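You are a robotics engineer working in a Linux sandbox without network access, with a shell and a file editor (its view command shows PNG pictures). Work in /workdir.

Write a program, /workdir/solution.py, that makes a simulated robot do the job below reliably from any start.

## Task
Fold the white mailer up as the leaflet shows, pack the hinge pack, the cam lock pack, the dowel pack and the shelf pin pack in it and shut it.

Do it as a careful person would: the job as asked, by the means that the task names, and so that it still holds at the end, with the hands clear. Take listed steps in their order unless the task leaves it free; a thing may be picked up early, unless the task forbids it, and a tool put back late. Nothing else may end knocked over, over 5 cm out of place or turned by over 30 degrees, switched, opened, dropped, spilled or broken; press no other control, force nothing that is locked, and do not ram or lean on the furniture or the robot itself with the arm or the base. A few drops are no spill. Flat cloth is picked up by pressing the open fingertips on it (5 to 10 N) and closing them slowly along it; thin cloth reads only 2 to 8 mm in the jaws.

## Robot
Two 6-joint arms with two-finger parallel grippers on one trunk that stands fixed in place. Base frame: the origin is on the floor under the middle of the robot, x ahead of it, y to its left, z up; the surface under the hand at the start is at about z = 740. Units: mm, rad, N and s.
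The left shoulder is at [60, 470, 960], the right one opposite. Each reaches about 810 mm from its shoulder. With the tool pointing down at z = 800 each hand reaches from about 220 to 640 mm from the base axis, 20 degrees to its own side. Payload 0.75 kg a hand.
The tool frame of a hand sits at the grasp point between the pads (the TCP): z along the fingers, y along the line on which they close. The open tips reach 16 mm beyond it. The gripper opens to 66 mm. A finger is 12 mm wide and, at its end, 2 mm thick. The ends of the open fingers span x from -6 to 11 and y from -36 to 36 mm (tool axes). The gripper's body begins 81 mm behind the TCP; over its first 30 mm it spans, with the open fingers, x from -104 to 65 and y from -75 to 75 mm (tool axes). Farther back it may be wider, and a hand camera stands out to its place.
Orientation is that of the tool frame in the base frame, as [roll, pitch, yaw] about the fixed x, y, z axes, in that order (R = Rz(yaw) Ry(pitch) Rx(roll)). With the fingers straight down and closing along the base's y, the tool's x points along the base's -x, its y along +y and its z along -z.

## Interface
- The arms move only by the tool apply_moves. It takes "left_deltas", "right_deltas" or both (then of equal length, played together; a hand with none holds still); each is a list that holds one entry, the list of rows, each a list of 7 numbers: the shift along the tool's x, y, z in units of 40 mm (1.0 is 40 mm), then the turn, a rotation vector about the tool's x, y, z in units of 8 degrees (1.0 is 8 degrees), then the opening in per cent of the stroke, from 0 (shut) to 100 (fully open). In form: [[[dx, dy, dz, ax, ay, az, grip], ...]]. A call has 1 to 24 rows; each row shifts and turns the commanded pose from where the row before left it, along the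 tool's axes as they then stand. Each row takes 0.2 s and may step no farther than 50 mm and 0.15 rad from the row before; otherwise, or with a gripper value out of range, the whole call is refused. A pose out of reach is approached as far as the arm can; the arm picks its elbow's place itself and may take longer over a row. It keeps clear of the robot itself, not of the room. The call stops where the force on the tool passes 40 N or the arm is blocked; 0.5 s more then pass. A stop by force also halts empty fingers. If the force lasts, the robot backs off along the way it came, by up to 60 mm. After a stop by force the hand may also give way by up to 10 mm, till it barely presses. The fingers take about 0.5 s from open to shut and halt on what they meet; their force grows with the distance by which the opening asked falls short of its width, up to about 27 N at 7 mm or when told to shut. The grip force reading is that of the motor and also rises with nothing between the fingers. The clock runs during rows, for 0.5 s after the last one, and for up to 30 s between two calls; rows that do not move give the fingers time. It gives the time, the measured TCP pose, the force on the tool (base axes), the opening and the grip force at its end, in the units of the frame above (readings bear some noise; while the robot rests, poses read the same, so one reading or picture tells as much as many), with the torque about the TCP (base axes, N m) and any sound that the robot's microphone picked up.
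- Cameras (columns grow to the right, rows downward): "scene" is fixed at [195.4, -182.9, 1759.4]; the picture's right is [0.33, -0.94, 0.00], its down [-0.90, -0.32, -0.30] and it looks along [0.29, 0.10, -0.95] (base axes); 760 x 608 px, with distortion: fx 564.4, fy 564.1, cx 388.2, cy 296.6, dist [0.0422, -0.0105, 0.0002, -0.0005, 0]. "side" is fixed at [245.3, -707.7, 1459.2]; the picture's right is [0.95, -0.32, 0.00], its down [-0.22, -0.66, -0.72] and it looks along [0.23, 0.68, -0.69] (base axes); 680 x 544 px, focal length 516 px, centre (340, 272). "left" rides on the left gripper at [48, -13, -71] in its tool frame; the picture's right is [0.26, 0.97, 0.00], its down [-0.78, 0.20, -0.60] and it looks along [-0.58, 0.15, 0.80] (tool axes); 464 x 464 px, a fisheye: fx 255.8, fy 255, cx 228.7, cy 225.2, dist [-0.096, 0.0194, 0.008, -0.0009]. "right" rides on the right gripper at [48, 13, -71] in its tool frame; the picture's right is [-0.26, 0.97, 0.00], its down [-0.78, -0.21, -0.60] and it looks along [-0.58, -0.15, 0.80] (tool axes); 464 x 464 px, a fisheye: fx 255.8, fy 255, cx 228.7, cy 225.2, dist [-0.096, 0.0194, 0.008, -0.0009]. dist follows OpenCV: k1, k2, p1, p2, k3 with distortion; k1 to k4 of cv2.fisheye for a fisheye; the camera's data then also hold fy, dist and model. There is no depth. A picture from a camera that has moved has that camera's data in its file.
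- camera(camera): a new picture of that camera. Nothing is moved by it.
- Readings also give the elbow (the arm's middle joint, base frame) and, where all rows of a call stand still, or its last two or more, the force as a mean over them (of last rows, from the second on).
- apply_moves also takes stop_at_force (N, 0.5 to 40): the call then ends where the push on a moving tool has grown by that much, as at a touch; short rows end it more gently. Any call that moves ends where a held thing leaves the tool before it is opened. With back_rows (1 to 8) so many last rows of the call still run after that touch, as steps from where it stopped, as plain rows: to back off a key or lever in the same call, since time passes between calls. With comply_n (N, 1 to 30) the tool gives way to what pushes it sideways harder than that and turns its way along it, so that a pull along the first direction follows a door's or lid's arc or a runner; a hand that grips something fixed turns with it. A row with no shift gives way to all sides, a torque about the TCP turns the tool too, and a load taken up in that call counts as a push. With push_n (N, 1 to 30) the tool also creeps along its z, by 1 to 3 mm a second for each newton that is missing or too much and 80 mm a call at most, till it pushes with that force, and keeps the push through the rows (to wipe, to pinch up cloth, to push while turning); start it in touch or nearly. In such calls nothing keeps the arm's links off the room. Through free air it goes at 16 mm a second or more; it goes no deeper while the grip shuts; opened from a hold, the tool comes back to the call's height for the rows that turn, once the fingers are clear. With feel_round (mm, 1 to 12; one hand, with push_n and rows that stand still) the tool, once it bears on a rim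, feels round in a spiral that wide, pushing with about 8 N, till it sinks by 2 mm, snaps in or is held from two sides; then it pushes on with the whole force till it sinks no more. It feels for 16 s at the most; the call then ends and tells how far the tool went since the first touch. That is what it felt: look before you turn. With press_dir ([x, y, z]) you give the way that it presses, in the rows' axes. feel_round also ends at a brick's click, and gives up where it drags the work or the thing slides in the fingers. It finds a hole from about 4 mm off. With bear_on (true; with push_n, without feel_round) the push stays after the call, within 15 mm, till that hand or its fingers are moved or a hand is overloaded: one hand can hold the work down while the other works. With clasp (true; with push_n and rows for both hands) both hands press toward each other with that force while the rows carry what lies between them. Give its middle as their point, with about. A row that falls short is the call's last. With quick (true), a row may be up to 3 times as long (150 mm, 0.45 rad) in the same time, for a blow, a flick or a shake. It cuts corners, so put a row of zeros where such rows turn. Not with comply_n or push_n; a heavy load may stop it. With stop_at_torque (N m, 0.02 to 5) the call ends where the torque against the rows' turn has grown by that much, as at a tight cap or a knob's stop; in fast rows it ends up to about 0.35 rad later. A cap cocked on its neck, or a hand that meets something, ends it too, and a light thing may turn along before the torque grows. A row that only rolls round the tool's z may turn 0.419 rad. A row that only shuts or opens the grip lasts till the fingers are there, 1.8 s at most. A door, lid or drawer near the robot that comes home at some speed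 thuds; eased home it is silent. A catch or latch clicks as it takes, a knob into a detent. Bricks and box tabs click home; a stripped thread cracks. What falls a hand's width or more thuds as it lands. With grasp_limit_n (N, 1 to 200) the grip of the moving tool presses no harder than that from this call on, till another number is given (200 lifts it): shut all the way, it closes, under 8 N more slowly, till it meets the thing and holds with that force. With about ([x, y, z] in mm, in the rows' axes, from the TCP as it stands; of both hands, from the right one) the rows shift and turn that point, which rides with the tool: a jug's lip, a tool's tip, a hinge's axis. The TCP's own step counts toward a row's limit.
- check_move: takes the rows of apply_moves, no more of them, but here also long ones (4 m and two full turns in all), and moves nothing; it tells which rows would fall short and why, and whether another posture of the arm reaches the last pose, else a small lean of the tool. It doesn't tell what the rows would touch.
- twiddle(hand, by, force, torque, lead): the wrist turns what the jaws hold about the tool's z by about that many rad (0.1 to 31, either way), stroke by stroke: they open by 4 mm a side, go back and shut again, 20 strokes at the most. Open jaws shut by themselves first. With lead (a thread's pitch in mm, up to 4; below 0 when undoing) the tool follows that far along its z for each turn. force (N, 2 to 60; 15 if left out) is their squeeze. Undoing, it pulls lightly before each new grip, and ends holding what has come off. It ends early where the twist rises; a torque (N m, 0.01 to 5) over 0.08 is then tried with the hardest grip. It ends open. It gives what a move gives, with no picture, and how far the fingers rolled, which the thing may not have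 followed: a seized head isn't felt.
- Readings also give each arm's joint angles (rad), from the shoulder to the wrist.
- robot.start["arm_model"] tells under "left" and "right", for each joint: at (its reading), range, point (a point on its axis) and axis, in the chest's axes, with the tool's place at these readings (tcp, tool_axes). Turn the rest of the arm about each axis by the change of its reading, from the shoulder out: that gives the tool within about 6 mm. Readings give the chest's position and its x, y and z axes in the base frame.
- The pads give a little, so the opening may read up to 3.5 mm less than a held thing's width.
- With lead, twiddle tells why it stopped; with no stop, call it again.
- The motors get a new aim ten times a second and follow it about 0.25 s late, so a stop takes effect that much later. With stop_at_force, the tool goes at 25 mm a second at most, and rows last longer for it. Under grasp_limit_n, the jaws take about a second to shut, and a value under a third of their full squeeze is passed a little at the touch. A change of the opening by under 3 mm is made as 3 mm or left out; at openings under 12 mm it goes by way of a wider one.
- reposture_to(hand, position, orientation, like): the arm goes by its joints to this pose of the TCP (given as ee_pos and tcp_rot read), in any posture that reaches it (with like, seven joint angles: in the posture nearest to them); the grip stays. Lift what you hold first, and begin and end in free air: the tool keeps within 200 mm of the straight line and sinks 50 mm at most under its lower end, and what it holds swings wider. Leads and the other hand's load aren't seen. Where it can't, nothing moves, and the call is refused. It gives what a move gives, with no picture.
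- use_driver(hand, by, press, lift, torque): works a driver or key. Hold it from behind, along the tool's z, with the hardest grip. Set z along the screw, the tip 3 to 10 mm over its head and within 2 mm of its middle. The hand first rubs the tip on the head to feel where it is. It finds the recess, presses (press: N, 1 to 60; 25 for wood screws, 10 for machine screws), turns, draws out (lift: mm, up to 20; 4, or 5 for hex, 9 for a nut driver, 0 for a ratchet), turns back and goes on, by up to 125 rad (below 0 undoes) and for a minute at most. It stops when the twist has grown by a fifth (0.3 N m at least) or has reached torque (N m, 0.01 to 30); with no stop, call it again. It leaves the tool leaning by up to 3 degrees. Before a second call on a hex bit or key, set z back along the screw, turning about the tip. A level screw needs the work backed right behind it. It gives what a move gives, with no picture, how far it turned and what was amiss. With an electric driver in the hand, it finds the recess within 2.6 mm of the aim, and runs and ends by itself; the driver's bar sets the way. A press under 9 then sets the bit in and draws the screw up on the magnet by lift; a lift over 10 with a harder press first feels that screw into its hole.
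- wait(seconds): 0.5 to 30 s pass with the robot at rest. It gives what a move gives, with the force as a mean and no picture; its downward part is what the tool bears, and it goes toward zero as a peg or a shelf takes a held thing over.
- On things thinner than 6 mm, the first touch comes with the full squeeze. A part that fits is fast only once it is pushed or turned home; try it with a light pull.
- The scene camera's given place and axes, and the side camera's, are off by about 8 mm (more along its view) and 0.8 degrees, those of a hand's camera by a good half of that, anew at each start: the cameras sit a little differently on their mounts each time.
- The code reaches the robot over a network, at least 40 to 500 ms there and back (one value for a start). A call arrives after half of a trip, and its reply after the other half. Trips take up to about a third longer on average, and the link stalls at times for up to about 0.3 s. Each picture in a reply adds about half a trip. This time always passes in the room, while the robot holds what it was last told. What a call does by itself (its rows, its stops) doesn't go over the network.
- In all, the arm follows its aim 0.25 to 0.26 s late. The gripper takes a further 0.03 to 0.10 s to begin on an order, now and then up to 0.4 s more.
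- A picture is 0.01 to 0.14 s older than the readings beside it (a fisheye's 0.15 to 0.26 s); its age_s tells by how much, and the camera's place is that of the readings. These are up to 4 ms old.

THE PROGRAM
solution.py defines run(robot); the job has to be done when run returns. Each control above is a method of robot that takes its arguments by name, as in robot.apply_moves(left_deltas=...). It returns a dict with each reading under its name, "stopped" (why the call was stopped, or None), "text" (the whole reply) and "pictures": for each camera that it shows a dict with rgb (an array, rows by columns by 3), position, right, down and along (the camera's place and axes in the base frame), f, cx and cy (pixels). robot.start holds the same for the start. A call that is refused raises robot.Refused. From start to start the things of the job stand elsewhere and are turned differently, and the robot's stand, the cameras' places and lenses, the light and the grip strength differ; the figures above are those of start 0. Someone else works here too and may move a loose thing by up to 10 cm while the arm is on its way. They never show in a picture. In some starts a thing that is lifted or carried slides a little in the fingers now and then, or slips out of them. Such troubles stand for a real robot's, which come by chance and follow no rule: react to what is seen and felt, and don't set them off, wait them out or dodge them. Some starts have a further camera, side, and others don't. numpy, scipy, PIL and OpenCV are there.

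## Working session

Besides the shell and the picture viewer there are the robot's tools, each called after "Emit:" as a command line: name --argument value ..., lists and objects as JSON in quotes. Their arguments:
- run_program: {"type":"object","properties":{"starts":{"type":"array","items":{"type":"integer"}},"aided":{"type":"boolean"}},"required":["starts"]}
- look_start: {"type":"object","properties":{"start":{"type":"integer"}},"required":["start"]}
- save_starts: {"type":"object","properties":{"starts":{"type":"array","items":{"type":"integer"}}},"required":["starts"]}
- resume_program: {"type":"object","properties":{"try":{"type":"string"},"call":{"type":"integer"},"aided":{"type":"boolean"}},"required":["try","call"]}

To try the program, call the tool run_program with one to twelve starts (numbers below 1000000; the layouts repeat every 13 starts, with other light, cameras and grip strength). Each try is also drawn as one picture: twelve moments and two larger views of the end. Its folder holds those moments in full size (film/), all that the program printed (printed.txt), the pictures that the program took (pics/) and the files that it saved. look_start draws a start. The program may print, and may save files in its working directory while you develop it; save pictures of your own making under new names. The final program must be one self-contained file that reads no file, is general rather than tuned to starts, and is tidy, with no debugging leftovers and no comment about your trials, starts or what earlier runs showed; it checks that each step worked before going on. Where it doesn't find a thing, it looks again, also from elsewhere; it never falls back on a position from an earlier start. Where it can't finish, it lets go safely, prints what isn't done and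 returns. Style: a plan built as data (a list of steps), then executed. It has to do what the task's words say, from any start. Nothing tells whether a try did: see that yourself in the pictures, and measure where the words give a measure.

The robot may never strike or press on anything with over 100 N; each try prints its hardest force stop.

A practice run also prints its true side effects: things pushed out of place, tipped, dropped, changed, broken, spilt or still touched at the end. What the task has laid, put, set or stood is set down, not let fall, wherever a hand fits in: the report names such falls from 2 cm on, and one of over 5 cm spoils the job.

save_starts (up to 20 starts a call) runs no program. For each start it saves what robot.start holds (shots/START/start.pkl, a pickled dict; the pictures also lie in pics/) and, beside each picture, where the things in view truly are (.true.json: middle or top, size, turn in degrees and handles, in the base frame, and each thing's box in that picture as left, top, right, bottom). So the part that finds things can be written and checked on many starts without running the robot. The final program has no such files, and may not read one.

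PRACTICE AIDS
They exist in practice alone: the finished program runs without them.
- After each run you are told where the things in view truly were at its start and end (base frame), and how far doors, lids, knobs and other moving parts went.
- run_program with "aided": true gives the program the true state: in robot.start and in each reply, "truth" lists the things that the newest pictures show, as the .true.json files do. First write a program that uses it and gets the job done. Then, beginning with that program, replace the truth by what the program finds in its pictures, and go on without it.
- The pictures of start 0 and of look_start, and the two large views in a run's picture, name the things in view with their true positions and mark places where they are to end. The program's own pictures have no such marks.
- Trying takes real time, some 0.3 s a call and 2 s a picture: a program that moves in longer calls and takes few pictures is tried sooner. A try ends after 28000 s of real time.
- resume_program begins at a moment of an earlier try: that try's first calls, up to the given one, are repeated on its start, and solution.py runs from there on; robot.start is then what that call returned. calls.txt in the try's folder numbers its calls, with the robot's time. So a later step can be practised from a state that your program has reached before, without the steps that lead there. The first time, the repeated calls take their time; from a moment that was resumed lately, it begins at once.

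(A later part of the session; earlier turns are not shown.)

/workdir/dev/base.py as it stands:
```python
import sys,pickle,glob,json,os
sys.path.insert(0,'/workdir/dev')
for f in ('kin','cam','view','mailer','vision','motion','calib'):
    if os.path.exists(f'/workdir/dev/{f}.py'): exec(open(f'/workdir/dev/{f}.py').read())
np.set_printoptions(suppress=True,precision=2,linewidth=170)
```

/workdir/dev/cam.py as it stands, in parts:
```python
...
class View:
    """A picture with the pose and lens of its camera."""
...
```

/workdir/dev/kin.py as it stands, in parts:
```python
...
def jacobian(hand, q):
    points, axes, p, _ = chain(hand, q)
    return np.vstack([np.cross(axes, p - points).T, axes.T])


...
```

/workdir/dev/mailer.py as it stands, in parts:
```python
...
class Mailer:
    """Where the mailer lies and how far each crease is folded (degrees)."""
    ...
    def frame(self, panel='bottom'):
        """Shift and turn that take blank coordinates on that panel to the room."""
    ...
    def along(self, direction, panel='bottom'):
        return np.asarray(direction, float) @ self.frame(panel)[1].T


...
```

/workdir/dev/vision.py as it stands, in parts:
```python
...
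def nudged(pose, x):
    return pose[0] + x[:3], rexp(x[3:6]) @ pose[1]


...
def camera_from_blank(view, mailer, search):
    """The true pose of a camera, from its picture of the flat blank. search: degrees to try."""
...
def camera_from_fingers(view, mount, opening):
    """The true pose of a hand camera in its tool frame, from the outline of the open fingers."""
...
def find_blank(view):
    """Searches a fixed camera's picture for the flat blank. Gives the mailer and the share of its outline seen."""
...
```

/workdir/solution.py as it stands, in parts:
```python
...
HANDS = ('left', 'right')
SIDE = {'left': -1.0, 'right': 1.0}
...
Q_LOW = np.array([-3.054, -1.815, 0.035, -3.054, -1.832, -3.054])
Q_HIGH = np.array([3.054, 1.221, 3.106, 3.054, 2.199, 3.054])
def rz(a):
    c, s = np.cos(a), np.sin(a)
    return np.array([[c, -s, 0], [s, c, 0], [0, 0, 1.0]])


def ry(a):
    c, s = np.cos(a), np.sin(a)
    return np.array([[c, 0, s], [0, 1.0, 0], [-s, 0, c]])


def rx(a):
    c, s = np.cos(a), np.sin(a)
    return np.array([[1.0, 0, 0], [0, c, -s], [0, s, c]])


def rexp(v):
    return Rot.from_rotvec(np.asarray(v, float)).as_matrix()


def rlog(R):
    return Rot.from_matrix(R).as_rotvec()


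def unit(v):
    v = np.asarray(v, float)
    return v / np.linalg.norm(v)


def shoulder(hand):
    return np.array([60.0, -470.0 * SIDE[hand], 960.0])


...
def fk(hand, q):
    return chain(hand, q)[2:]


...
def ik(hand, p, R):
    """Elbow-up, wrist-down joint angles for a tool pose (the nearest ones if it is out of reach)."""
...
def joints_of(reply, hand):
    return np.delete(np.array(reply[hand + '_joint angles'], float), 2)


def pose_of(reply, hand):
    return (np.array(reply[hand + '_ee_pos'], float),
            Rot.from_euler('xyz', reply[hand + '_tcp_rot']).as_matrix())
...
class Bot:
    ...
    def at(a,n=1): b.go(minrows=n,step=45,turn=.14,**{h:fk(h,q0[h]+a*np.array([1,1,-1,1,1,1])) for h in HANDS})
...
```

```bash
cd /workdir/dev; cat > motion.py <<'E'
# ---------------------------------------------------------------- moving
from collections import namedtuple

TIP = np.array([2.8, 0.0, 16.0])
DOWN = np.diag([-1.0, 1.0, -1.0])
DEAD_BAND = np.array([4.0, 10.5, 8.0, 4.0, 3.0, 4.0]) / 1000

# A way point: the middle of the finger ends, the tool's axes, the opening in mm, and mm per row to get there.
Way = namedtuple('Way', 'p R grip pace', defaults=(None, 30.0))


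class Unfinished(Exception):
    """The job cannot go on."""


class Arm:
    """One arm, with what has been learnt about the errors of its readings."""

    def __init__(self, hand, start):
        self.hand = hand
        tool, view = pose_of(start, hand), View(start['pictures'][hand])
        self.given_mount = tool[1].T @ (view.p - tool[0]), tool[1].T @ view.R
        self.errors = np.zeros(18)
        self.command = tool
        self.reading = self.aim = joints_of(start, hand)
        self.drag = np.zeros(6)
        self.sag = np.zeros(6)
        self.grip = 66.0

    def tool(self, q, errors=None):
        e = self.errors if errors is None else errors
        p, R = fk(self.hand, q + e[:6])
        lean, base = rexp(e[9:12]), shoulder(self.hand)
        return lean @ (p - base) + base + e[6:9], lean @ R

    def mount(self, errors=None):
        return nudged(self.given_mount, (self.errors if errors is None else errors)[12:])

    def camera(self, q, errors=None):
        (p, R), (m, M) = self.tool(q, errors), self.mount(errors)
        return p + R @ m, R @ M

    def tip(self, q=None):
        p, R = self.tool(self.reading if q is None else q)
        return Way(p + R @ TIP, R, self.grip)

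    def joints(self, p, R):
        lean, base = rexp(self.errors[9:12]), shoulder(self.hand)
        return ik(self.hand, lean.T @ (p - R @ TIP - base - self.errors[6:9]) + base, lean.T @ R) - self.errors[:6]

    def room(self, p, R):
        """The smallest distance (rad) of any joint from its stop or of the wrist from lying straight."""
        q = self.joints(p, R)
        if np.linalg.norm(self.tip(q).p - p) > 0.5:
            return -1.0
        return min(np.min(q - Q_LOW), np.min(Q_HIGH - q), q[4] - 0.15)

    def track(self, ways):
        """Joint angles and opening for each row along the way points."""
        rows, last = [], self.tip(self.aim)
        for way in ways:
            grip = last.grip if way.grip is None else way.grip
            turn = rlog(last.R.T @ way.R)
            count = int(np.ceil(max(np.linalg.norm(way.p - last.p), 300 * np.linalg.norm(turn), 1e-3) / way.pace))
            for u in np.arange(1, count + 1) / count:
                rows.append((self.joints(last.p + u * (way.p - last.p), last.R @ rexp(u * turn)), grip))
            last = Way(way.p, way.R, grip)
        return rows

    def row(self, q, grip, resting=False):
        """The interface's row toward these joint angles, led by as much as the joints' friction holds back."""
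        self.drag = 0 * self.drag if resting else np.clip(self.drag + (q - self.aim) / 0.0012, -1, 1)
        self.aim, self.grip = q, grip
        p, R = fk(self.hand, np.clip(q + self.drag * DEAD_BAND + self.sag, Q_LOW, Q_HIGH))
        p0, R0 = self.command
        shift, turn = R0.T @ (p - p0), rlog(R0.T @ R)
        shift, turn = shift * min(1, 49 / (np.linalg.norm(shift) + 1e-9)), turn * min(1, 0.148 / (np.linalg.norm(turn) + 1e-9))
        self.command = p0 + R0 @ shift, R0 @ rexp(turn)
        return [float(v) for v in (*(shift / 40), *(np.degrees(turn) / 8), np.clip(grip / 0.66, 0, 100))]


class Body:
    """Both arms and the cameras."""

    def __init__(self, robot):
        self.robot, self.reply = robot, robot.start
        self.arms = {hand: Arm(hand, robot.start) for hand in HANDS}
        self.fixed = {name: None for name in ('scene', 'side') if name in robot.start['pictures']}
        self.heard = ''

    def note(self, reply):
        self.reply = reply
        self.heard += ' '.join(line for line in reply['text'].splitlines() if 'sound' in line.lower() or 'heard' in line.lower())
        for hand, arm in self.arms.items():
            arm.reading = joints_of(reply, hand)

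    def reposture(self, hand, q):
        """Goes by the joints, which also makes the commanded pose known."""
        arm = self.arms[hand]
        p, R = fk(hand, q)
        self.note(self.robot.reposture_to(hand=hand, position=p.tolist(), like=np.insert(q, 2, 0.0).tolist(),
                                          orientation=Rot.from_matrix(R).as_euler('xyz').tolist()))
        arm.command, arm.aim, arm.drag = (p, R), q, np.zeros(6)

    def play(self, tracks):
        count = max(len(track) for track in tracks.values())
        for first in range(0, count, 24):
            rows = {}
            for hand, arm in self.arms.items():
                track = tracks.get(hand, [])
                rows[hand + '_deltas'] = [[arm.row(*track[i]) if i < len(track) else arm.row(arm.aim, arm.grip, i > len(track) + 1 or not track)
                                           for i in range(first, min(first + 24, count))]]
            self.note(self.robot.apply_moves(**rows))
            if self.reply['stopped']:
                raise Unfinished('a move was stopped: %s' % self.reply['stopped'])

    def move(self, **ways):
        self.play({hand: self.arms[hand].track(path) for hand, path in ways.items()})

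    def settle(self, *hands, within=1.0, tries=3):
        """Works free hands onto their aims, and learns how they sag."""
        for _ in range(tries):
            tracks = {}
            for hand in hands:
                arm = self.arms[hand]
                miss = arm.aim - arm.reading
                if np.linalg.norm(arm.tip().p - arm.tip(arm.aim).p) > within:
                    arm.sag = np.clip(arm.sag + 0.6 * miss * (np.abs(arm.drag) > 0.9), -0.03, 0.03)
                    tracks[hand] = [(arm.aim, arm.grip)]
                    arm.drag = np.where(np.abs(miss) > 0.001, np.sign(miss), 0.0)
            if not tracks:
                return
            self.play(tracks)

    def look(self, camera):
        picture = self.robot.camera(camera=camera)['pictures'][camera]
        if camera in self.arms:
            return View(picture, self.arms[camera].camera(self.arms[camera].reading))
        return View(picture, self.fixed[camera])


def aimed(toward, camera_side):
    """Tool axes with the fingers along one direction and the hand camera (tool x) toward another."""
    z = unit(toward)
    x = unit(np.asarray(camera_side, float) - z * np.dot(camera_side, z))
    return np.column_stack([x, np.cross(z, x), z])

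E
cat > calib.py <<'E'
# ---------------------------------------------------------------- calibrating on the flat blank

ARM_SPREAD = np.r_[0.02, 0.02, 0.02, 0.07, 0.07, 0.07, 6, 6, 3, 0.005, 0.005, 0.002, 4, 4, 4.5, 0.006, 0.006, 0.006]
CAMERA_SPREAD = np.r_[8, 8, 12, 0.012, 0.012, 0.012]


def whitener(information, floor):
    spread = 0.3 ** 2 * np.linalg.inv(information + np.diag(1e-6 / POSE_SCALE ** 2)) + np.diag(np.square(floor))
    return np.linalg.inv(np.linalg.cholesky(spread))


def pose_gap(a, b):
    return np.r_[a[0] - b[0], rlog(a[1] @ b[1].T)]


class Calibration:
    """Joins pictures of the blank and of the fingers into the errors of the arms and the cameras."""

    def __init__(self, body, mailer):
        self.body, self.mailer = body, mailer
        self.sightings, self.mounts, self.given = [], [], {}

    def add_blank(self, camera, view, search):
        pose, information, count = camera_from_blank(view, self.mailer, search)
        if count < 90:
            return False
        if camera in self.body.arms:
            q, floor = self.body.arms[camera].reading, [0.3] * 3 + [0.0012] * 3
        else:
            q, floor = None, [0.1] * 3 + [0.0001] * 3
            self.given.setdefault(camera, (view.p, view.R))
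        self.sightings.append((camera, q, self.mailer.frame(), pose, whitener(information, floor)))
        return True

    def add_fingers(self, hand, view):
        pose, information, count = camera_from_fingers(view, self.body.arms[hand].mount(), self.body.reply[hand + '_opening'])
        if count >= 30:
            self.mounts.append((hand, pose, whitener(information, [0.5] * 3 + [0.004] * 3)))

    def solve(self):
        arms, cameras = self.body.arms, list(self.given)

        def unpack(x):
            errors = {hand: x[3 + 18 * i:21 + 18 * i] * ARM_SPREAD for i, hand in enumerate(HANDS)}
            fixed = {c: nudged(self.given[c], x[39 + 6 * i:45 + 6 * i] * CAMERA_SPREAD) for i, c in enumerate(cameras)}
            return Mailer(x[0], x[1], x[2] / 100), errors, fixed

        def misfit(x):
            mailer, errors, fixed = unpack(x)
            p, R = mailer.frame()
            parts = [x[3:]]
            for camera, q, (p0, R0), seen, weight in self.sightings:
                c, C = fixed[camera] if q is None else arms[camera].camera(q, errors[camera])
                parts.append(weight @ pose_gap((p0 + R0 @ R.T @ (c - p), R0 @ R.T @ C), seen))
            for hand, seen, weight in self.mounts:
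                parts.append(weight @ pose_gap(arms[hand].mount(errors[hand]), seen))
            return np.concatenate(parts)

        x = np.r_[self.mailer.x, self.mailer.y, self.mailer.yaw * 100, np.zeros(36 + 6 * len(cameras))]
        x = least_squares(misfit, x).x
        fit = least_squares(misfit, x, loss='soft_l1', f_scale=2.0)
        self.mailer, errors, fixed = unpack(fit.x)
        self.body.fixed.update(fixed)
        for hand in HANDS:
            arms[hand].errors = errors[hand]
        return np.abs(fit.fun[len(x) - 3:]).reshape(-1, 6).max(1)


def parked(hand):
    return Way(np.array([290.0, -480 * SIDE[hand], 985.0]), DOWN, 66.0, 40.0)


def survey_ways(arm, mailer):
    """Poses with very different wrist angles from which the hand camera sees the blank."""
    s, ways = SIDE[arm.hand], []
    middle = mailer.at((0, 50, 0))
    for heading, lean, tilt, distance in ((0.9, 0.35, 0.0, 250), (0.0, 0.15, 0.35, 200), (-0.3, 0.0, 0.2, 130), (0.8, 0.1, -0.4, 170),
                                          (1.9, 0.15, 0.25, 160), (1.7, 0.55, -0.1, 130), (1.1, -0.2, 0.0, 120)):
        R = rz(s * heading) @ ry(-lean) @ rx(s * tilt) @ DOWN
        p = middle - R @ [-0.42, 0, 0.9] * distance
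        p[0], p[2] = max(p[0], 260), max(p[2], 850)
        while arm.room(p, R) < 0.1 and np.linalg.norm(p - middle) < 400:
            p = p + 10 * unit(shoulder(arm.hand) + [200, 0, 0] - p)
        if arm.room(p, R) >= 0.1:
            ways.append(Way(p, R, 66.0, 40.0))
    return ways


def calibrate(body):
    for hand, arm in body.arms.items():
        body.reposture(hand, arm.joints(*parked(hand)[:2]))
    scene = body.look('scene')
    mailer, share = find_blank(scene)
    calibration = Calibration(body, mailer)
    if share < 0.4 or not calibration.add_blank('scene', scene, 0):
        raise Unfinished('the flat mailer was not found')
    calibration.solve()
    if 'side' in body.fixed:
        calibration.add_blank('side', body.look('side'), 0)
    for hand, arm in body.arms.items():
        for i, way in enumerate(survey_ways(arm, calibration.mailer)):
            body.move(**{hand: [way] * 3})
            view = body.look(hand)
            if i < 2:
                calibration.add_fingers(hand, view)
            calibration.add_blank(hand, view, 12 if i == 0 else 6)
            gaps = calibration.solve()
        body.move(**{hand: [parked(hand)]})
    print('calibration', gaps.round(1))
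    return calibration.mailer

E
cat > devrt.py <<'E'
# development runtime (not part of the final program)
import pickle, base64, time, zlib
np.set_printoptions(suppress=True,precision=1,linewidth=200)
class Spy:
    def __init__(s,robot,n=0): s.r=robot; s.n=n; s.start=robot.start; s.Refused=robot.Refused; s.pics=[]; s.truth={}; s.body=None; s.tag=''
    def __getattr__(s,k):
        f=getattr(s.r,k)
        def g(**a):
            r=f(**a); s.n+=1
            if r.get('truth') is not None: s.truth={t['name'].replace('white mailer ',''):t for t in r['truth']}
            if k=='camera' and s.body is not None:
                c=a['camera']; b=s.body
                s.pics.append(dict(n=s.n,tag=s.tag,cam=c,pic=r['pictures'][c],truth=s.truth,pose=b.arms[c].camera(b.arms[c].reading) if c in HANDS else b.fixed[c],
                    tips={h:tuple(b.arms[h].tip()) for h in HANDS},open={h:b.reply[h+'_opening'] for h in HANDS}))
            elif k!='camera' and k!='check_move':
                known=('time','left','right','chest')
                extra=[l for l in r['text'].splitlines() if not l.startswith(known)]
                if extra: print('   [%d]'%s.n,extra)
            return r
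        return g
def ckpt(spy,name,**st):
    b=st['body']; r,rep=b.robot,b.reply; b.robot=None; b.reply={k:v for k,v in rep.items() if k not in('pictures','truth')}
    enc={k:v for k,v in st.items()}
    pickle.dump(dict(n=spy.n,state=flat(enc)),open('ck_%s.pkl'%name,'wb')); b.robot,b.reply=r,rep
    print('CKPT',name,spy.n)
def flat(o):
    if isinstance(o,Way): return ('@Way',[flat(v) for v in o])
    if isinstance(o,dict): return {k:flat(v) for k,v in o.items()}
    if isinstance(o,list): return [flat(v) for v in o]
    if type(o).__name__ in('Body','Arm','Mailer','Job','Pack'): return ('@'+type(o).__name__,flat(o.__dict__))
    return o
def unflat(o):
    if isinstance(o,tuple) and len(o)==2 and isinstance(o[0],str) and o[0][0]=='@':
        C=globals()[o[0][1:]]
        if C is Way: return Way(*[unflat(v) for v in o[1]])
        x=C.__new__(C); x.__dict__.update(unflat(o[1])); return x
    if isinstance(o,dict): return {k:unflat(v) for k,v in o.items()}
    if isinstance(o,list): return [unflat(v) for v in o]
    return o
def begin(robot):
    if RESUME:
        c=pickle.loads(zlib.decompress(base64.b64decode(RESUME))); spy=Spy(robot,c['n']); st=unflat(c['state']); st['body'].robot=spy
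    else:
        spy=Spy(robot); st=dict(body=Body(spy))
    spy.body=st['body']; return spy,st
def finish(spy): pickle.dump(spy.pics,open('pics.pkl','wb'))
def tr(spy,*names):
    T=spy.truth; m=T.get('white mailer')
    return (('M%s %s t%s '%(m['centre'],m['yaw'],m['tilt'])) if m else '')+' '.join('%s=%.0f'%(''.join(w[0] for w in k.split()) if k not in('lid',) else k,t['now']) for k,t in sorted(T.items()) if 'now' in t and (abs(t['now'])>0.6))
def rep(spy,b,M,tag,hands=HANDS):
    p,R=M.frame(); s=''
    for h in hands:
        a=b.arms[h]; t=a.tip().p
        s+=' | %s %s e%s F%s o%.0f'%(h[0],R.T@(t-p)+[0,0,CARD/2],R.T@(t-a.tip(a.aim).p),R.T@np.array(b.reply[h+'_ft_force']),b.reply[h+'_opening'])
    print('%d %s%s  %s'%(spy.n,tag,s,tr(spy)))
def snap(spy,b,tag,*cams):
    spy.tag=tag
    return [b.look(c) for c in cams if c in HANDS or c in b.fixed]
E
cat > build.py <<'E'
import sys,pickle,base64,zlib,glob
# usage: build.py exp.py [run ckpt]
D='/workdir/dev/'
mods=['kin','cam','mailer','vision','motion','calib']+[m for m in('track','packs','steps') if glob.glob(D+m+'.py')]+['devrt']
res=None
if len(sys.argv)>2:
    f=glob.glob(f'/workdir/runs/{sys.argv[2]}*/ck_{sys.argv[3]}.pkl'); assert len(f)==1,f
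    raw=open(f[0],'rb').read(); res=base64.b64encode(zlib.compress(raw)).decode(); print('resume',f[0].split('/')[-2],'call',pickle.loads(raw)['n'])
src=''.join(open(D+m+'.py').read()+'\n' for m in mods)+f'RESUME={res!r}\n'+open(D+sys.argv[1]).read()
compile(src,'s','exec'); open('/workdir/solution.py','w').write(src)
E
cat > exp3.py <<'E'
def run(robot):
    spy,st=begin(robot); b=st['body']
    try:
        M=calibrate(b); print(M.x,M.y,np.degrees(M.yaw)); 
        for h in HANDS: print(h,(b.arms[h].errors/ARM_SPREAD))
        ckpt(spy,'cal',body=b,M=M)
        for h,x in (('left',-60),('right',160)):
            a=b.arms[h]; R=aimed(M.along((-np.sign(x)*0.5,0.2,-1)),M.along((np.sign(x),0,0)))
            y=0 if h=='left' else -90
            W=lambda z,pace=30,dx=0:Way(M.at((x+dx,y,z-CARD/2)),R,0,pace)
            b.move(**{h:[W(100),W(30)]}); rep(spy,b,M,'above',[h])
            b.settle(h); rep(spy,b,M,'settled',[h])
            for z in (15,10,7,5,3,1,-1,-3,-6,-10,-15,-20):
                b.move(**{h:[W(z,5)]}); rep(spy,b,M,'z%d'%z,[h])
            snap(spy,b,'press',h)
            for dx,z in ((0,20),(20,20),(25,20),(20,20),(0,20),(0,10),(10,10),(10,15)):
                b.move(**{h:[W(z,8,dx)]}); rep(spy,b,M,'dx%d z%d'%(dx,z),[h])
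            b.move(**{h:[W(100),parked(h)]})
    finally: finish(spy)
E
python3 build.py exp3.py
```

```text
(no output)
```

Emit:
run_program --starts '[4]' --aided true

```text
start 4: the program ran to its end; ended at 136 s after 86 calls; force stops 0; side effects: none; picture: runs/005_start4/film.png
truly, at the start (base frame, mm): white mailer middle [330.0, 42.0, 741.0], turned -86.0 degrees; hinge pack middle [310.0, 368.0, 751.0], turned -146.0 degrees; white mailer inside top [334.0, 42.0, 743.0], turned -86.0 degrees; cam lock pack middle [442.0, 282.0, 749.0], turned 2.0 degrees; dowel pack middle [369.0, -250.0, 749.0], turned 126.0 degrees; shelf pin pack middle [506.0, -282.0, 748.0], turned -17.0 degrees; white mailer right front ear middle [254.0, -83.0, 741.0], turned to -0.0 degrees (shut 90.0, open 0.0); white mailer right outer wall middle [339.0, -86.0, 741.0], turned to -0.0 degrees (shut 90.0, open 0.0); white mailer right wall top middle [341.0, -118.0, 741.0], turned to 0.0 degrees (shut 90.0, open 0.0); white mailer right inner wall middle [343.0, -151.0, 741.0], turned to 0.0 degrees (shut 90.0, open 0.0); white mailer front wall middle [245.0, 36.0, 741.0], turned to 0.0 degrees (shut 90.0, open 0.0); white mailer right back ear middle [423.0, -72.0, 741.0], turned to 0.0 degrees (shut 90.0, open 0.0); white mailer back wall middle [416.0, 48.0, 741.0], turned to -0.0 degrees (shut 90.0, open 0.0); white mailer left back ear middle [406.0, 168.0, 741.0], turned to 0.0 degrees (shut 90.0, open 0.0); white mailer left lid wing middle [494.0, 162.0, 741.0], turned to 0.0 degrees (shut 90.0, open 0.0); white mailer left inner wall middle [317.0, 235.0, 741.0], turned to 0.0 degrees (shut 90.0, open 0.0)
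truly, at the end (base frame, mm): white mailer middle [334.0, 37.0, 741.0], turned -86.0 degrees; hinge pack middle [310.0, 368.0, 751.0], turned -146.0 degrees; white mailer inside top [338.0, 38.0, 743.0], turned -86.0 degrees; cam lock pack middle [442.0, 282.0, 749.0], turned 2.0 degrees; dowel pack middle [369.0, -250.0, 749.0], turned 126.0 degrees; shelf pin pack middle [506.0, -282.0, 748.0], turned -17.0 degrees; white mailer left inner wall middle [320.0, 230.0, 742.0], turned to 0.0 degrees (shut 90.0, open 0.0); white mailer left wall top middle [323.0, 198.0, 742.0], turned to 0.0 degrees (shut 90.0, open 0.0); white mailer left outer wall middle [325.0, 165.0, 742.0], turned to 0.0 degrees (shut 90.0, open 0.0); white mailer left front ear middle [241.0, 151.0, 742.0], turned to 0.0 degrees (shut 90.0, open 0.0); white mailer left back ear middle [410.0, 163.0, 742.0], turned to 0.0 degrees (shut 90.0, open 0.0)
truly, parts that move: white mailer right front ear turns from 90 (shut) to 0 (open) degrees: -0 at the start, -0 to -0 on the way, -0 at the end; white mailer right outer wall turns from 90 (shut) to 0 (open) degrees: -0 at the start, -0 to 1 on the way, 0.1 at the end; white mailer right wall top turns from 90 (shut) to 0 (open) degrees: 0 at the start, -0.2 to 0 on the way, -0.2 at the end; white mailer right inner wall turns from 90 (shut) to 0 (open) degrees: 0 at the start, 0 to 0 on the way, -0 at the end; white mailer front wall turns from 90 (shut) to 0 (open) degrees: 0 at the start, 0 to 0.2 on the way, 0.2 at the end; white mailer right back ear turns from 90 (shut) to 0 (open) degrees: 0 at the start, 0 to 0 on the way, 0 at the end; white mailer back wall turns from 90 (shut) to 0 (open) degrees: -0 at the start, -0 to 0.1 on the way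, 0 at the end; white mailer left back ear turns from 90 (shut) to 0 (open) degrees: 0 at the start, 0 to 0 on the way, 0 at the end
49.1  -1.2   9.1] e[ 0.9 -1.2 -0.9] F[-4.  -2.6  2.3] o0  M[334.0, 37.0, 741.0] -86.0 t0 
59 dx10 z15 | l [-48.1  -0.2  13.4] e[ 1.9 -0.2 -1.6] F[ 1.7  1.7 -3.1] o0  M[334.0, 37.0, 741.0] -86.0 t0 
61 above | r [164.3 -94.9  45.1] e[ 4.3 -4.9 15.1] F[-0.8  0.5  1. ] o0  M[334.0, 37.0, 741.0] -86.0 t0 
64 settled | r [170.3 -86.6  35.7] e[10.3  3.4  5.7] F[ 3.8 -1.8  2.3] o0  M[334.0, 37.0, 741.0] -86.0 t0 
65 z15 | r [170.1 -88.5  30.5] e[10.1  1.5 15.5] F[ 1.2 -0.7  2.3] o0  M[334.0, 37.0, 741.0] -86.0 t0 
66 z10 | r [169.3 -87.9  31. ] e[ 9.3  2.1 21. ] F[ 1.4 -1.2  2.8] o0  M[334.0, 37.0, 741.0] -86.0 t0 
67 z7 | r [168.8 -88.6  31. ] e[ 8.8  1.4 24. ] F[ 1.1 -0.7  1.9] o0  M[334.0, 37.0, 741.0] -86.0 t0 
68 z5 | r [168.8 -88.6  31. ] e[ 8.8  1.4 26. ] F[ 2.4 -0.8  1.8] o0  M[334.0, 37.0, 741.0] -86.0 t0 
69 z3 | r [168.8 -88.6  31. ] e[ 8.8  1.4 28. ] F[1.4 0.1 1.7] o0  M[334.0, 37.0, 741.0] -86.0 t0 
70 z1 | r [168.8 -88.6  31. ] e[ 8.8  1.4 30. ] F[ 2.7 -0.8  3. ] o0  M[334.0, 37.0, 741.0] -86.0 t0 
71 z-1 | r [168.8 -88.6  31. ] e[ 8.8  1.4 32. ] F[ 1.6 -1.   2.5] o0  M[334.0, 37.0, 741.0] -86.0 t0 
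72 z-3 | r [168.1 -88.1  31.5] e[ 8.1  1.9 34.5] F[ 2.  -0.2  1.8] o0  M[334.0, 37.0, 741.0] -86.0 t0 
73 z-6 | r [168.1 -88.1  31.5] e[ 8.1  1.9 37.5] F[ 1.2 -1.   2.6] o0  M[334.0, 37.0, 741.0] -86.0 t0 
74 z-10 | r [168.1 -88.1  31.5] e[ 8.1  1.9 41.5] F[ 0.7 -0.6  1.2] o0  M[334.0, 37.0, 741.0] -86.0 t0 
75 z-15 | r [168.1 -88.1  31.5] e[ 8.1  1.9 46.5] F[1.3 0.  2. ] o0  M[334.0, 37.0, 741.0] -86.0 t0 
76 z-20 | r [168.4 -88.3  30.7] e[ 8.4  1.7 50.7] F[ 1.2 -0.5  2.1] o0  M[334.0, 37.0, 741.0] -86.0 t0 
78 dx0 z20 | r [174.1 -84.5  71. ] e[14.1  5.5 51. ] F[-1.3  1.2 -3.7] o0  M[334.0, 37.0, 741.0] -86.0 t0 
79 dx20 z20 | r [188.2 -84.9  74.4] e[ 8.2  5.1 54.4] F[-4.2  1.9 -2. ] o0  M[334.0, 37.0, 741.0] -86.0 t0 
80 dx25 z20 | r [192.9 -85.1  74.7] e[ 7.9  4.9 54.7] F[-5.1  1.8 -2.3] o0  M[334.0, 37.0, 741.0] -86.0 t0 
81 dx20 z20 | r [191.  -85.1  71.6] e[11.   4.9 51.6] F[ 3.6 -0.9  0. ] o0  M[334.0, 37.0, 741.0] -86.0 t0 
82 dx0 z20 | r [169.8 -83.7  72.6] e[ 9.8  6.3 52.6] F[ 2.9 -2.4  1. ] o0  M[334.0, 37.0, 741.0] -86.0 t0 
83 dx0 z10 | r [168.9 -85.4  63.1] e[ 8.9  4.6 53.1] F[ 2.3 -1.9  1.9] o0  M[334.0, 37.0, 741.0] -86.0 t0 
84 dx10 z10 | r [179.7 -86.1  63. ] e[ 9.7  3.9 53. ] F[-3.7  1.5 -1.8] o0  M[334.0, 37.0, 741.0] -86.0 t0 
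85 dx10 z15 | r [182.2 -83.3  68.1] e[12.2  6.7 53.1] F[-3.3  1.6 -3.6] o0  M[334.0, 37.0, 741.0] -86.0 t0
```

```bash
cd /workdir; head -34 runs/005_start4/printed.txt | cut -c1-200
```

```text
calibration [0.1 0.1 1.6 1.  2.5 1.  0.7 1.3 2.5 1.7 2.1 2.  1.9 1.4 0.8 1.9 0.8 0.6 0.8 0.9]
329.47188485554045 42.74096567840694 -86.29306861370351
left [ 0.2 -0.   0.1 -0.  -0.3  0.5 -0.3  0.2 -0.1 -0.5  0.2 -0.  -1.9 -0.   1.  -1.5  0.5 -0.7]
right [-0.5  0.4  0.1  0.2  0.3 -0.   0.1  0.2 -0.2  0.3 -1.7 -0.  -0.6  0.4 -0.2 -1.3 -0.6  1.1]
CKPT cal 34
35 above | l [-65.1  -4.2  20. ] e[ -5.1  -4.2 -10. ] F[0.4 1.1 2.1] o0  M[330.0, 42.0, 741.0] -86.0 t0 
38 settled | l [-60.2   0.7  29.3] e[-0.2  0.7 -0.7] F[ 0.6  1.  -1.9] o0  M[330.0, 42.0, 741.0] -86.0 t0 
39 z15 | l [-60.3   0.8  14.4] e[-0.3  0.8 -0.6] F[-2.9 -0.5  2.6] o0  M[330.0, 42.0, 741.0] -86.0 t0 
40 z10 | l [-60.9   0.7   9.2] e[-0.9  0.7 -0.8] F[-2.6 -1.2  3. ] o0  M[330.0, 42.0, 741.0] -86.0 t0 
41 z7 | l [-60.5   0.9   6.7] e[-0.5  0.9 -0.3] F[-3.1 -1.6  2.7] o0  M[330.0, 42.0, 741.0] -86.0 t0 
42 z5 | l [-60.6   1.1   4.7] e[-0.6  1.1 -0.3] F[-3.2 -1.2  4.4] o0  M[330.0, 42.0, 741.0] -86.0 t0 
43 z3 | l [-59.1   2.2   4.7] e[0.9 2.2 1.7] F[-4.  -2.9  7.6] o0  M[331.0, 41.0, 741.0] -86.0 t0 
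44 z1 | l [-58.5   2.4   4.3] e[1.5 2.4 3.3] F[-4.9 -4.  11.4] o0  M[332.0, 40.0, 741.0] -86.0 t0 
45 z-1 | l [-57.3   3.5   4.5] e[2.7 3.5 5.5] F[-5.5 -4.5 11.8] o0  M[332.0, 39.0, 741.0] -86.0 t0 
46 z-3 | l [-55.8   4.6   4.5] e[4.2 4.6 7.5] F[-6.9 -4.1 14.9] o0  M[333.0, 38.0, 742.0] -86.0 t0 
47 z-6 | l [-55.3   4.6   4.1] e[ 4.7  4.6 10.1] F[-7.9 -5.6 17.3] o0  M[334.0, 37.0, 741.0] -86.0 t0 
48 z-10 | l [-52.   7.   4.] e[ 8.  7. 14.] F[-8.4 -5.1 19.7] o0  M[337.0, 34.0, 741.0] -86.0 t0 
49 z-15 | l [-49.8   7.7   4.3] e[10.2  7.7 19.3] F[-12.3  -7.4  27.1] o0  M[338.0, 32.0, 741.0] -86.0 t0 row=1
50 z-20 | l [-47.8   9.2   3.7] e[12.2  9.2 23.7] F[-15.7  -9.5  31.7] o0  M[339.0, 30.0, 741.0] -86.0 t0 row=1
52 dx0 z20 | l [-60.   -0.2  18.1] e[-0.  -0.2 -1.9] F[ 2.5  2.  -3.5] o0  M[334.0, 37.0, 741.0] -86.0 t0 
53 dx20 z20 | l [-39.4  -1.3  18.9] e[ 0.6 -1.3 -1.1] F[-3.2 -2.7  2. ] o0  M[334.0, 37.0, 741.0] -86.0 t0 
54 dx25 z20 | l [-35.3  -0.4  18.5] e[-0.3 -0.4 -1.5] F[-4.6 -2.7  0.8] o0  M[334.0, 37.0, 741.0] -86.0 t0 
55 dx20 z20 | l [-40.8  -1.5  17.2] e[-0.8 -1.5 -2.8] F[ 3.9  2.  -3. ] o0  M[334.0, 37.0, 741.0] -86.0 t0 
56 dx0 z20 | l [-59.7  -0.4  18.8] e[ 0.3 -0.4 -1.2] F[ 4.1  1.4 -2.2] o0  M[334.0, 37.0, 741.0] -86.0 t0 
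57 dx0 z10 | l [-61.5  -1.    8.1] e[-1.5 -1.  -1.9] F[-1.3 -2.1  1.9] o0  M[334.0, 37.0, 741.0] -86.0 t0 
58 dx10 z10 | l [-49.1  -1.2   9.1] e[ 0.9 -1.2 -0.9] F[-4.  -2.6  2.3] o0  M[334.0, 37.0, 741.0] -86.0 t0 
59 dx10 z15 | l [-48.1  -0.2  13.4] e[ 1.9 -0.2 -1.6] F[ 1.7  1.7 -3.1] o0  M[334.0, 37.0, 741.0] -86.0 t0 
61 above | r [164.3 -94.9  45.1] e[ 4.3 -4.9 15.1] F[-0.8  0.5  1. ] o0  M[334.0, 37.0, 741.0] -86.0 t0 
64 settled | r [170.3 -86.6  35.7] e[10.3  3.4  5.7] F[ 3.8 -1.8  2.3] o0  M[334.0, 37.0, 741.0] -86.0 t0 
65 z15 | r [170.1 -88.5  30.5] e[10.1  1.5 15.5] F[ 1.2 -0.7  2.3] o0  M[334.0, 37.0, 741.0] -86.0 t0 
66 z10 | r [169.3 -87.9  31. ] e[ 9.3  2.1 21. ] F[ 1.4 -1.2  2.8] o0  M[334.0, 37.0, 741.0] -86.0 t0 
67 z7 | r [168.8 -88.6  31. ] e[ 8.8  1.4 24. ] F[ 1.1 -0.7  1.9] o0  M[334.0, 37.0, 741.0] -86.0 t0 
68 z5 | r [168.8 -88.6  31. ] e[ 8.8  1.4 26. ] F[ 2.4 -0.8  1.8] o0  M[334.0, 37.0, 741.0] -86.0 t0 
69 z3 | r [168.8 -88.6  31. ] e[ 8.8  1.4 28. ] F[1.4 0.1 1.7] o0  M[334.0, 37.0, 741.0] -86.0 t0 
```

```bash
cd /workdir; cat > tmp/t3.py <<'E'
exec(open('dev/base.py').read())
for f in ('runs/004_start4/data.pkl','runs/003_start9/data.pkl','runs/003_start4/data.pkl'):
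  L=pickle.load(open(f,'rb'))['log']
  for h in HANDS:
    A=[];B=[]
    for l in L[:74 if '004' in f else None]:
        q=joints_of(l['r'],h); J=jacobian(h,q); w=np.r_[np.array(l['r'][h+'_ft_force'])/1000,l['r'][h+'_torque']]
        A.append(q-ik(h,*l['cmd'][h])); B.append(J.T@w)
    A=np.array(A);B=np.array(B)
    print(h,[(round(np.polyfit(A[:,j],B[:,j],1)[0]),round(1/np.polyfit(B[:,j],A[:,j],1)[0]),round(np.abs(B[:,j]).max(),2)) for j in range(6)])
E
python3 tmp/t3.py | sed 's/np.float64//g'; python3 - <<'E'
exec(open('/workdir/dev/base.py').read())
s=pickle.load(open('/workdir/shots/4/start.pkl','rb')); a=Arm('left',s); M=Mailer(329.5,42.7,np.radians(-86.3))
R=aimed(M.along((0.5,0.2,-1)),M.along((-1,0,0))); q=a.joints(M.at((-60,0,0)),R); J=jacobian('left',q); J[:3]+=np.cross(J[3:].T,R@TIP).T
for kp in ([43,265,227,78,37,10.4],[300,150,150,30,30,10]):
  C=J[:3]@np.diag(1/np.array(kp)/1000)@J[:3].T; print(M.frame()[1].T@C@M.along((-15.7,-9.5,31.7)))
E
```

```text
left [(35, 164, (0.62)), (12, 66, (0.78)), (150, 167, (1.77)), (5, 30, (0.21)), (-92, -258, (0.89)), (2, 37, (0.15))]
right [(30, 158, (0.78)), (13, 61, (0.93)), (142, 164, (1.97)), (6, 29, (0.26)), (-88, -261, (1.01)), (1, 95, (0.11))]
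left [(51, 153, (0.88)), (6, 489, (1.36)), (78, 203, (2.2)), (-1, -75, (0.37)), (-41, -696, (1.79)), (3, 11, (0.1))]
right [(0, 8819, (1.09)), (2, 1316, (1.37)), (16, 1668, (2.26)), (3, 62, (0.36)), (67, 671, (2.18)), (1, 26, (0.13))]
left [(-5, -583, (0.84)), (1, 1197, (1.54)), (61, 301, (2.3)), (-1, -95, (0.39)), (6, 4954, (1.79)), (3, 10, (0.12))]
right [(2, 2267, (0.88)), (-14, -125, (1.47)), (106, 238, (2.64)), (2, 111, (0.47)), (-24, -1951, (2.37)), (2, 22, (0.1))]
[ 6.33  2.11 16.92]
[12.31  3.74 30.23]
```

```bash
cd /workdir/dev; cat > exp4.py <<'E'
def run(robot):
    spy,st=begin(robot); b=st['body']; M=st['M']; log=[]
    try:
        for tw,cs in (((0.1,0,-1),(-1,0,0)),((0.2,0.5,-1),(0,-1,0)),((0.3,-0.3,-1),(-1,-1,0))):
            P={'left':np.array([350,520,740.]),'right':np.array([330,-400,740.])} if tw[0]==0.2 else {'left':np.array([450,400,740.]),'right':np.array([470,-400,740.])}
            Rs={h:aimed(np.array(tw)*[1,SIDE[h],1],np.array(cs)*[1,SIDE[h],1]) for h in HANDS}
            W=lambda d,pace=30:{h:[Way(P[h]+np.array(x),Rs[h],0,pace) for x in d] for h in HANDS}
            b.move(**W([(0,0,120),(0,0,30)])); b.move(**W([(0,0,8),(0,0,0)],6))
            for d in ((0,0,-5),(0,0,-10),(6,0,-10),(0,6,-10),(-6,0,-10),(0,-6,-10),(0,0,-10),(0,0,-5)):
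                b.move(**W([d],4))
                for h in HANDS:
                    a=b.arms[h]; log.append((h,a.reading,ik(h,*a.command),b.reply[h+'_ft_force'],b.reply[h+'_torque'],a.tip().p-P[h],d))
            b.move(**W([(0,0,120)]))
        pickle.dump(log,open('log.pkl','wb'))
        # keep-out of the platform
        a=b.arms['left']; b.move(left=[Way(np.array([330,250,900.]),DOWN,0)])
        def ok(p,R):
            p0,R0=a.command; p=p-R@TIP; rows=[[*(R0.T@(p+[60,0,60]-p0)/40),*(np.degrees(rlog(R0.T@R))/8),0],[*(R.T@[-60,0,-60]/40),0,0,0,0]]
            t=spy.check_move(left_deltas=[[[float(v) for v in r] for r in rows]])['text']; return t
        for nm,R in (('down',DOWN),('side',rz(-np.pi/2)@DOWN),('back',rz(-2.6)@DOWN)):
            for z in (745,790,830,870):
                print(nm,z,ok(np.array([150,150,z],float),R)[:260])
    finally: finish(spy)
E
python3 build.py exp4.py 005 cal
```

```text
resume 005_start4 call 34
```

Emit:
resume_program --try "005_start4" --call 34 --aided true

```text
start 4: the program crashed; ended at 73 s after 4 calls; force stops 1, the hardest at 40 N; side effects: none; picture: runs/006_start4/film.png
truly, at the start (base frame, mm): white mailer middle [330.0, 42.0, 741.0], turned -86.0 degrees; hinge pack middle [310.0, 368.0, 751.0], turned -146.0 degrees; white mailer inside top [334.0, 42.0, 743.0], turned -86.0 degrees; cam lock pack middle [442.0, 282.0, 749.0], turned 2.0 degrees; dowel pack middle [369.0, -250.0, 749.0], turned 126.0 degrees; shelf pin pack middle [506.0, -282.0, 748.0], turned -17.0 degrees; white mailer right front ear middle [254.0, -83.0, 741.0], turned to -0.0 degrees (shut 90.0, open 0.0); white mailer right outer wall middle [339.0, -86.0, 741.0], turned to -0.0 degrees (shut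 90.0, open 0.0); white mailer right wall top middle [341.0, -118.0, 741.0], turned to 0.0 degrees (shut 90.0, open 0.0); white mailer right inner wall middle [343.0, -151.0, 741.0], turned to 0.0 degrees (shut 90.0, open 0.0); white mailer front wall middle [245.0, 36.0, 741.0], turned to 0.0 degrees (shut 90.0, open 0.0); white mailer right back ear middle [423.0, -72.0, 741.0], turned to 0.0 degrees (shut 90.0, open 0.0); white mailer back wall middle [416.0, 48.0, 741.0], turned to -0.0 degrees (shut 90.0, open 0.0); white mailer left back ear middle [406.0, 168.0, 741.0], turned to 0.0 degrees (shut 90.0, open 0.0); white mailer left lid wing middle [494.0, 162.0, 741.0], turned to 0.0 degrees (shut 90.0, open 0.0); white mailer left inner wall middle [317.0, 235.0, 741.0], turned to 0.0 degrees (shut 90.0, open 0.0)
truly, at the end (base frame, mm): white mailer middle [330.0, 42.0, 741.0], turned -86.0 degrees; hinge pack middle [310.0, 368.0, 751.0], turned -146.0 degrees; white mailer inside top [334.0, 42.0, 743.0], turned -86.0 degrees; cam lock pack middle [442.0, 282.0, 749.0], turned 2.0 degrees; dowel pack middle [369.0, -250.0, 749.0], turned 126.0 degrees; shelf pin pack middle [506.0, -282.0, 748.0], turned -17.0 degrees; white mailer left inner wall middle [317.0, 235.0, 741.0], turned to 0.0 degrees (shut 90.0, open 0.0); white mailer left wall top middle [319.0, 203.0, 741.0], turned to 0.0 degrees (shut 90.0, open 0.0); white mailer left back ear middle [406.0, 168.0, 741.0], turned to 0.0 degrees (shut 90.0, open 0.0); white mailer left lid wing middle [494.0, 162.0, 741.0], turned to 0.0 degrees (shut 90.0, open 0.0); white mailer left outer wall middle [321.0, 170.0, 741.0], turned to -0.0 degrees (shut 90.0, open 0.0); white mailer right inner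 wall middle [343.0, -151.0, 741.0], turned to 0.0 degrees (shut 90.0, open 0.0); white mailer right wall top middle [341.0, -118.0, 741.0], turned to 0.0 degrees (shut 90.0, open 0.0); white mailer left front ear middle [238.0, 156.0, 741.0], turned to -0.0 degrees (shut 90.0, open 0.0); tape roll middle [800.0, -410.0, 764.0], turned -90.0 degrees; white mailer right back ear middle [423.0, -72.0, 741.0], turned to 0.0 degrees (shut 90.0, open 0.0)
truly, parts that move: white mailer right front ear turns from 90 (shut) to 0 (open) degrees: -0 at the start, -0 to -0 on the way, -0 at the end; white mailer right outer wall turns from 90 (shut) to 0 (open) degrees: -0 at the start, -0 to -0 on the way, -0 at the end; white mailer right wall top turns from 90 (shut) to 0 (open) degrees: 0 at the start, 0 to 0 on the way, 0 at the end; white mailer right inner wall turns from 90 (shut) to 0 (open) degrees: 0 at the start, 0 to 0 on the way, 0 at the end; white mailer front wall turns from 90 (shut) to 0 (open) degrees: 0 at the start, 0 to 0 on the way, 0 at the end; white mailer right back ear turns from 90 (shut) to 0 (open) degrees: 0 at the start, 0 to 0 on the way, 0 at the end; white mailer back wall turns from 90 (shut) to 0 (open) degrees: -0 at the start, -0 to -0 on the way, -0 at the end; white mailer left back ear turns from 90 (shut) to 0 (open) degrees: 0 at the start, 0 to 0 on the way, 0 at the end
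   [38] ['stops so far: 1, the hardest at 40 N', 'stopped in row 2 (left hand): the force on the tool passed its limit at 40 N (the readings are from after the stop); the commanded pose is now the measured one']
Traceback (most recent call last):
  File "solution.py", line 695, in run
    b.move(**W([d],4))
    ~~~~~~^^^^^^^^^^^^
  File "solution.py", line 483, in move
    self.play({hand: self.arms[hand].track(path) for hand, path in ways.items()})
    ~~~~~~~~~^^^^^^^^^^^^^^^^^^^^^^^^^^^^^^^^^^^^^^^^^^^^^^^^^^^^^^^^^^^^^^^^^^^^
  File "solution.py", line 480, in play
    raise Unfinished('a move was stopped: %s' % self.reply['stopped'])
<run_path>.Unfinished: a move was stopped: stopped in row 2 (left hand): the force on the tool passed its limit at 40 N (the readings are from after the stop); the commanded pose is now the measured one
```

```bash
cd /workdir/dev; python3 - <<'E'
s=open('motion.py').read()
s=s.replace("""            if self.reply['stopped']:
                raise Unfinished('a move was stopped: %s' % self.reply['stopped'])
""","""            if self.reply['stopped']:
                for hand, arm in self.arms.items():
                    arm.command, arm.aim, arm.drag = pose_of(self.reply, hand), arm.reading, np.zeros(6)
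                return False
        return True
""").replace("        self.play({hand: self.arms[hand].track(path)","        return self.play({hand: self.arms[hand].track(path)")
open('motion.py','w').write(s)
s=open('exp4.py').read()
s=s.replace("b.move(**W([(0,0,8),(0,0,0)],6))","b.move(**W([(0,0,8)],6))").replace("((0,0,-5),(0,0,-10),(6,0,-10),(0,6,-10),(-6,0,-10),(0,-6,-10),(0,0,-10),(0,0,-5))","((0,0,5),(0,0,2),(0,0,0),(0,0,-2),(0,0,-4),(4,0,-4),(0,4,-4),(-4,0,-4),(0,-4,-4),(0,0,-4),(0,0,-2))")
s=s.replace("a.tip().p-P[h],d))","a.tip().p-P[h],d)); print(h[0],d,log[-1][5],log[-1][3],(log[-1][1]-log[-1][2])*1000)")
open('exp4.py','w').write(s)
E
python3 build.py exp4.py 005 cal
```

```text
resume 005_start4 call 34
```

Emit:
resume_program --try "005_start4" --call 34

```text
start 4: the program ran to its end; ended at 131 s after 55 calls; force stops 2, the hardest at 41 N; side effects: none; picture: runs/007_start4/film.png
truly, at the start (base frame, mm): white mailer middle [330.0, 42.0, 741.0], turned -86.0 degrees; hinge pack middle [310.0, 368.0, 751.0], turned -146.0 degrees; white mailer inside top [334.0, 42.0, 743.0], turned -86.0 degrees; cam lock pack middle [442.0, 282.0, 749.0], turned 2.0 degrees; dowel pack middle [369.0, -250.0, 749.0], turned 126.0 degrees; shelf pin pack middle [506.0, -282.0, 748.0], turned -17.0 degrees; white mailer right front ear middle [254.0, -83.0, 741.0], turned to -0.0 degrees (shut 90.0, open 0.0); white mailer right outer wall middle [339.0, -86.0, 741.0], turned to -0.0 degrees (shut 90.0, open 0.0); white mailer right wall top middle [341.0, -118.0, 741.0], turned to 0.0 degrees (shut 90.0, open 0.0); white mailer right inner wall middle [343.0, -151.0, 741.0], turned to 0.0 degrees (shut 90.0, open 0.0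); white mailer front wall middle [245.0, 36.0, 741.0], turned to 0.0 degrees (shut 90.0, open 0.0); white mailer right back ear middle [423.0, -72.0, 741.0], turned to 0.0 degrees (shut 90.0, open 0.0); white mailer back wall middle [416.0, 48.0, 741.0], turned to -0.0 degrees (shut 90.0, open 0.0); white mailer left back ear middle [406.0, 168.0, 741.0], turned to 0.0 degrees (shut 90.0, open 0.0); white mailer left lid wing middle [494.0, 162.0, 741.0], turned to 0.0 degrees (shut 90.0, open 0.0); white mailer left inner wall middle [317.0, 235.0, 741.0], turned to 0.0 degrees (shut 90.0, open 0.0)
truly, at the end (base frame, mm): white mailer middle [330.0, 42.0, 741.0], turned -86.0 degrees; hinge pack middle [310.0, 368.0, 751.0], turned -146.0 degrees; white mailer inside top [334.0, 42.0, 743.0], turned -86.0 degrees; cam lock pack middle [442.0, 282.0, 749.0], turned 2.0 degrees; dowel pack middle [369.0, -250.0, 749.0], turned 126.0 degrees; shelf pin pack middle [506.0, -282.0, 748.0], turned -17.0 degrees; white mailer left inner wall middle [317.0, 235.0, 741.0], turned to 0.0 degrees (shut 90.0, open 0.0); white mailer left wall top middle [319.0, 203.0, 741.0], turned to 0.0 degrees (shut 90.0, open 0.0); white mailer left outer wall middle [321.0, 170.0, 741.0], turned to -0.0 degrees (shut 90.0, open 0.0); white mailer left back ear middle [406.0, 168.0, 741.0], turned to 0.0 degrees (shut 90.0, open 0.0); white mailer left front ear middle [238.0, 156.0, 741.0], turned to -0.0 degrees (shut 90.0, open 0.0); white mailer left lid wing middle [494.0, 162.0, 741.0], turned to 0.0 degrees (shut 90.0, open 0.0); white mailer back wall middle [416.0, 48.0, 741.0], turned to -0.0 degrees (shut 90.0, open 0.0); white mailer front wall middle [245.0, 36.0, 741.0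], turned to 0.0 degrees (shut 90.0, open 0.0); white mailer right inner wall middle [343.0, -151.0, 741.0], turned to 0.0 degrees (shut 90.0, open 0.0); white mailer lid middle [500.0, 54.0, 741.0], turned to -0.0 degrees (shut 90.0, open 0.0)
truly, parts that move: white mailer right front ear turns from 90 (shut) to 0 (open) degrees: -0 at the start, -0 to -0 on the way, -0 at the end; white mailer right outer wall turns from 90 (shut) to 0 (open) degrees: -0 at the start, -0 to -0 on the way, -0 at the end; white mailer right wall top turns from 90 (shut) to 0 (open) degrees: 0 at the start, 0 to 0 on the way, 0 at the end; white mailer right inner wall turns from 90 (shut) to 0 (open) degrees: 0 at the start, 0 to 0 on the way, 0 at the end; white mailer front wall turns from 90 (shut) to 0 (open) degrees: 0 at the start, 0 to 0 on the way, 0 at the end; white mailer right back ear turns from 90 (shut) to 0 (open) degrees: 0 at the start, 0 to 0 on the way, 0 at the end; white mailer back wall turns from 90 (shut) to 0 (open) degrees: -0 at the start, -0 to -0 on the way, -0 at the end; white mailer left back ear turns from 90 (shut) to 0 (open) degrees: 0 at the start, 0 to 0 on the way, 0 at the end
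-1.0, -0.4, 9.6] [ -2.4   6.3 -10.5 -20.7  15.   13.6]
r (-4, 0, -4) [-6.8 -3.7 -0.4] [-2.9, -0.1, 12.0] [ 3.3 -1.2 -0.4  4.3 20.5 -3.8]
   [73] ['stops so far: 2, the hardest at 41 N']
l (0, -4, -4) [-1.3  3.7 -0.6] [-14.7, 3.9, 22.9] [ -7.5 -17.   12.8 -25.7  23.9  25. ]
r (0, -4, -4) [-5.8 -3.2 -0.9] [-17.1, -1.1, 25.4] [ 16.1 -24.7  23.5  -7.7  17.7  20.2]
   [74] ['stops so far: 2, the hardest at 41 N']
l (0, 0, -4) [-1.1  3.5 -0.6] [-7.0, -1.5, 12.4] [ 7.8  4.7 -7.3 -7.3 29.2  8.7]
r (0, 0, -4) [-6.6 -3.8 -1.3] [-15.2, -2.6, 23.8] [ -0.9 -23.2  22.3  -1.   19.5   3.7]
   [75] ['stops so far: 2, the hardest at 41 N']
l (0, 0, -2) [-1.4  3.1 -0.7] [-2.0, 0.0, 5.8] [  5.7   7.5  -2.9 -21.7   9.5  14.1]
r (0, 0, -2) [-6.8 -4.2 -0.9] [-10.0, -1.0, 11.5] [-0.9  3.3 15.2  0.3 22.9 16.3]
   [76] ['stops so far: 2, the hardest at 41 N']
   [77] ['stops so far: 2, the hardest at 41 N']
down 745 left hand would fall short: row 2 (row 2: the arm would meet the robot's body; short by 57.0 mm and 0.0 rad; no clear posture reaches the last pose from here)
down 790 left hand would fall short: row 2 (row 2: the arm would meet the robot's body; short by 45.0 mm and 0.0 rad; no clear posture reaches the last pose from here)
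down 830 left hand would fall short: row 2 (row 2: the arm would meet the robot's body; short by 16.0 mm and 0.0 rad; no clear posture reaches the last pose from here)
down 870 every row is in reach
side 745 left hand would fall short: row 2 (row 2: the arm would meet the robot's body; short by 65.0 mm and 0.0 rad; no clear posture reaches the last pose from here)
side 790 left hand would fall short: row 2 (row 2: the arm would meet the robot's body; short by 45.0 mm and 0.0 rad; no clear posture reaches the last pose from here)
side 830 left hand would fall short: row 2 (row 2: the arm would meet the robot's body; short by 14.0 mm and 0.0 rad; no clear posture reaches the last pose from here)
side 870 every row is in reach
back 745 left hand would fall short: row 2 (row 2: the arm would meet the robot's body; short by 71.0 mm and 0.0 rad; no clear posture reaches the last pose from here)
back 790 left hand would fall short: row 2 (row 2: the arm would meet the robot's body; short by 49.0 mm and 0.0 rad; no clear posture reaches the last pose from here)
back 830 left hand would fall short: row 2 (row 2: the arm would meet the robot's body; short by 15.0 mm and 0.0 rad; no clear posture reaches the last pose from here)
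back 870 every row is in reach
```

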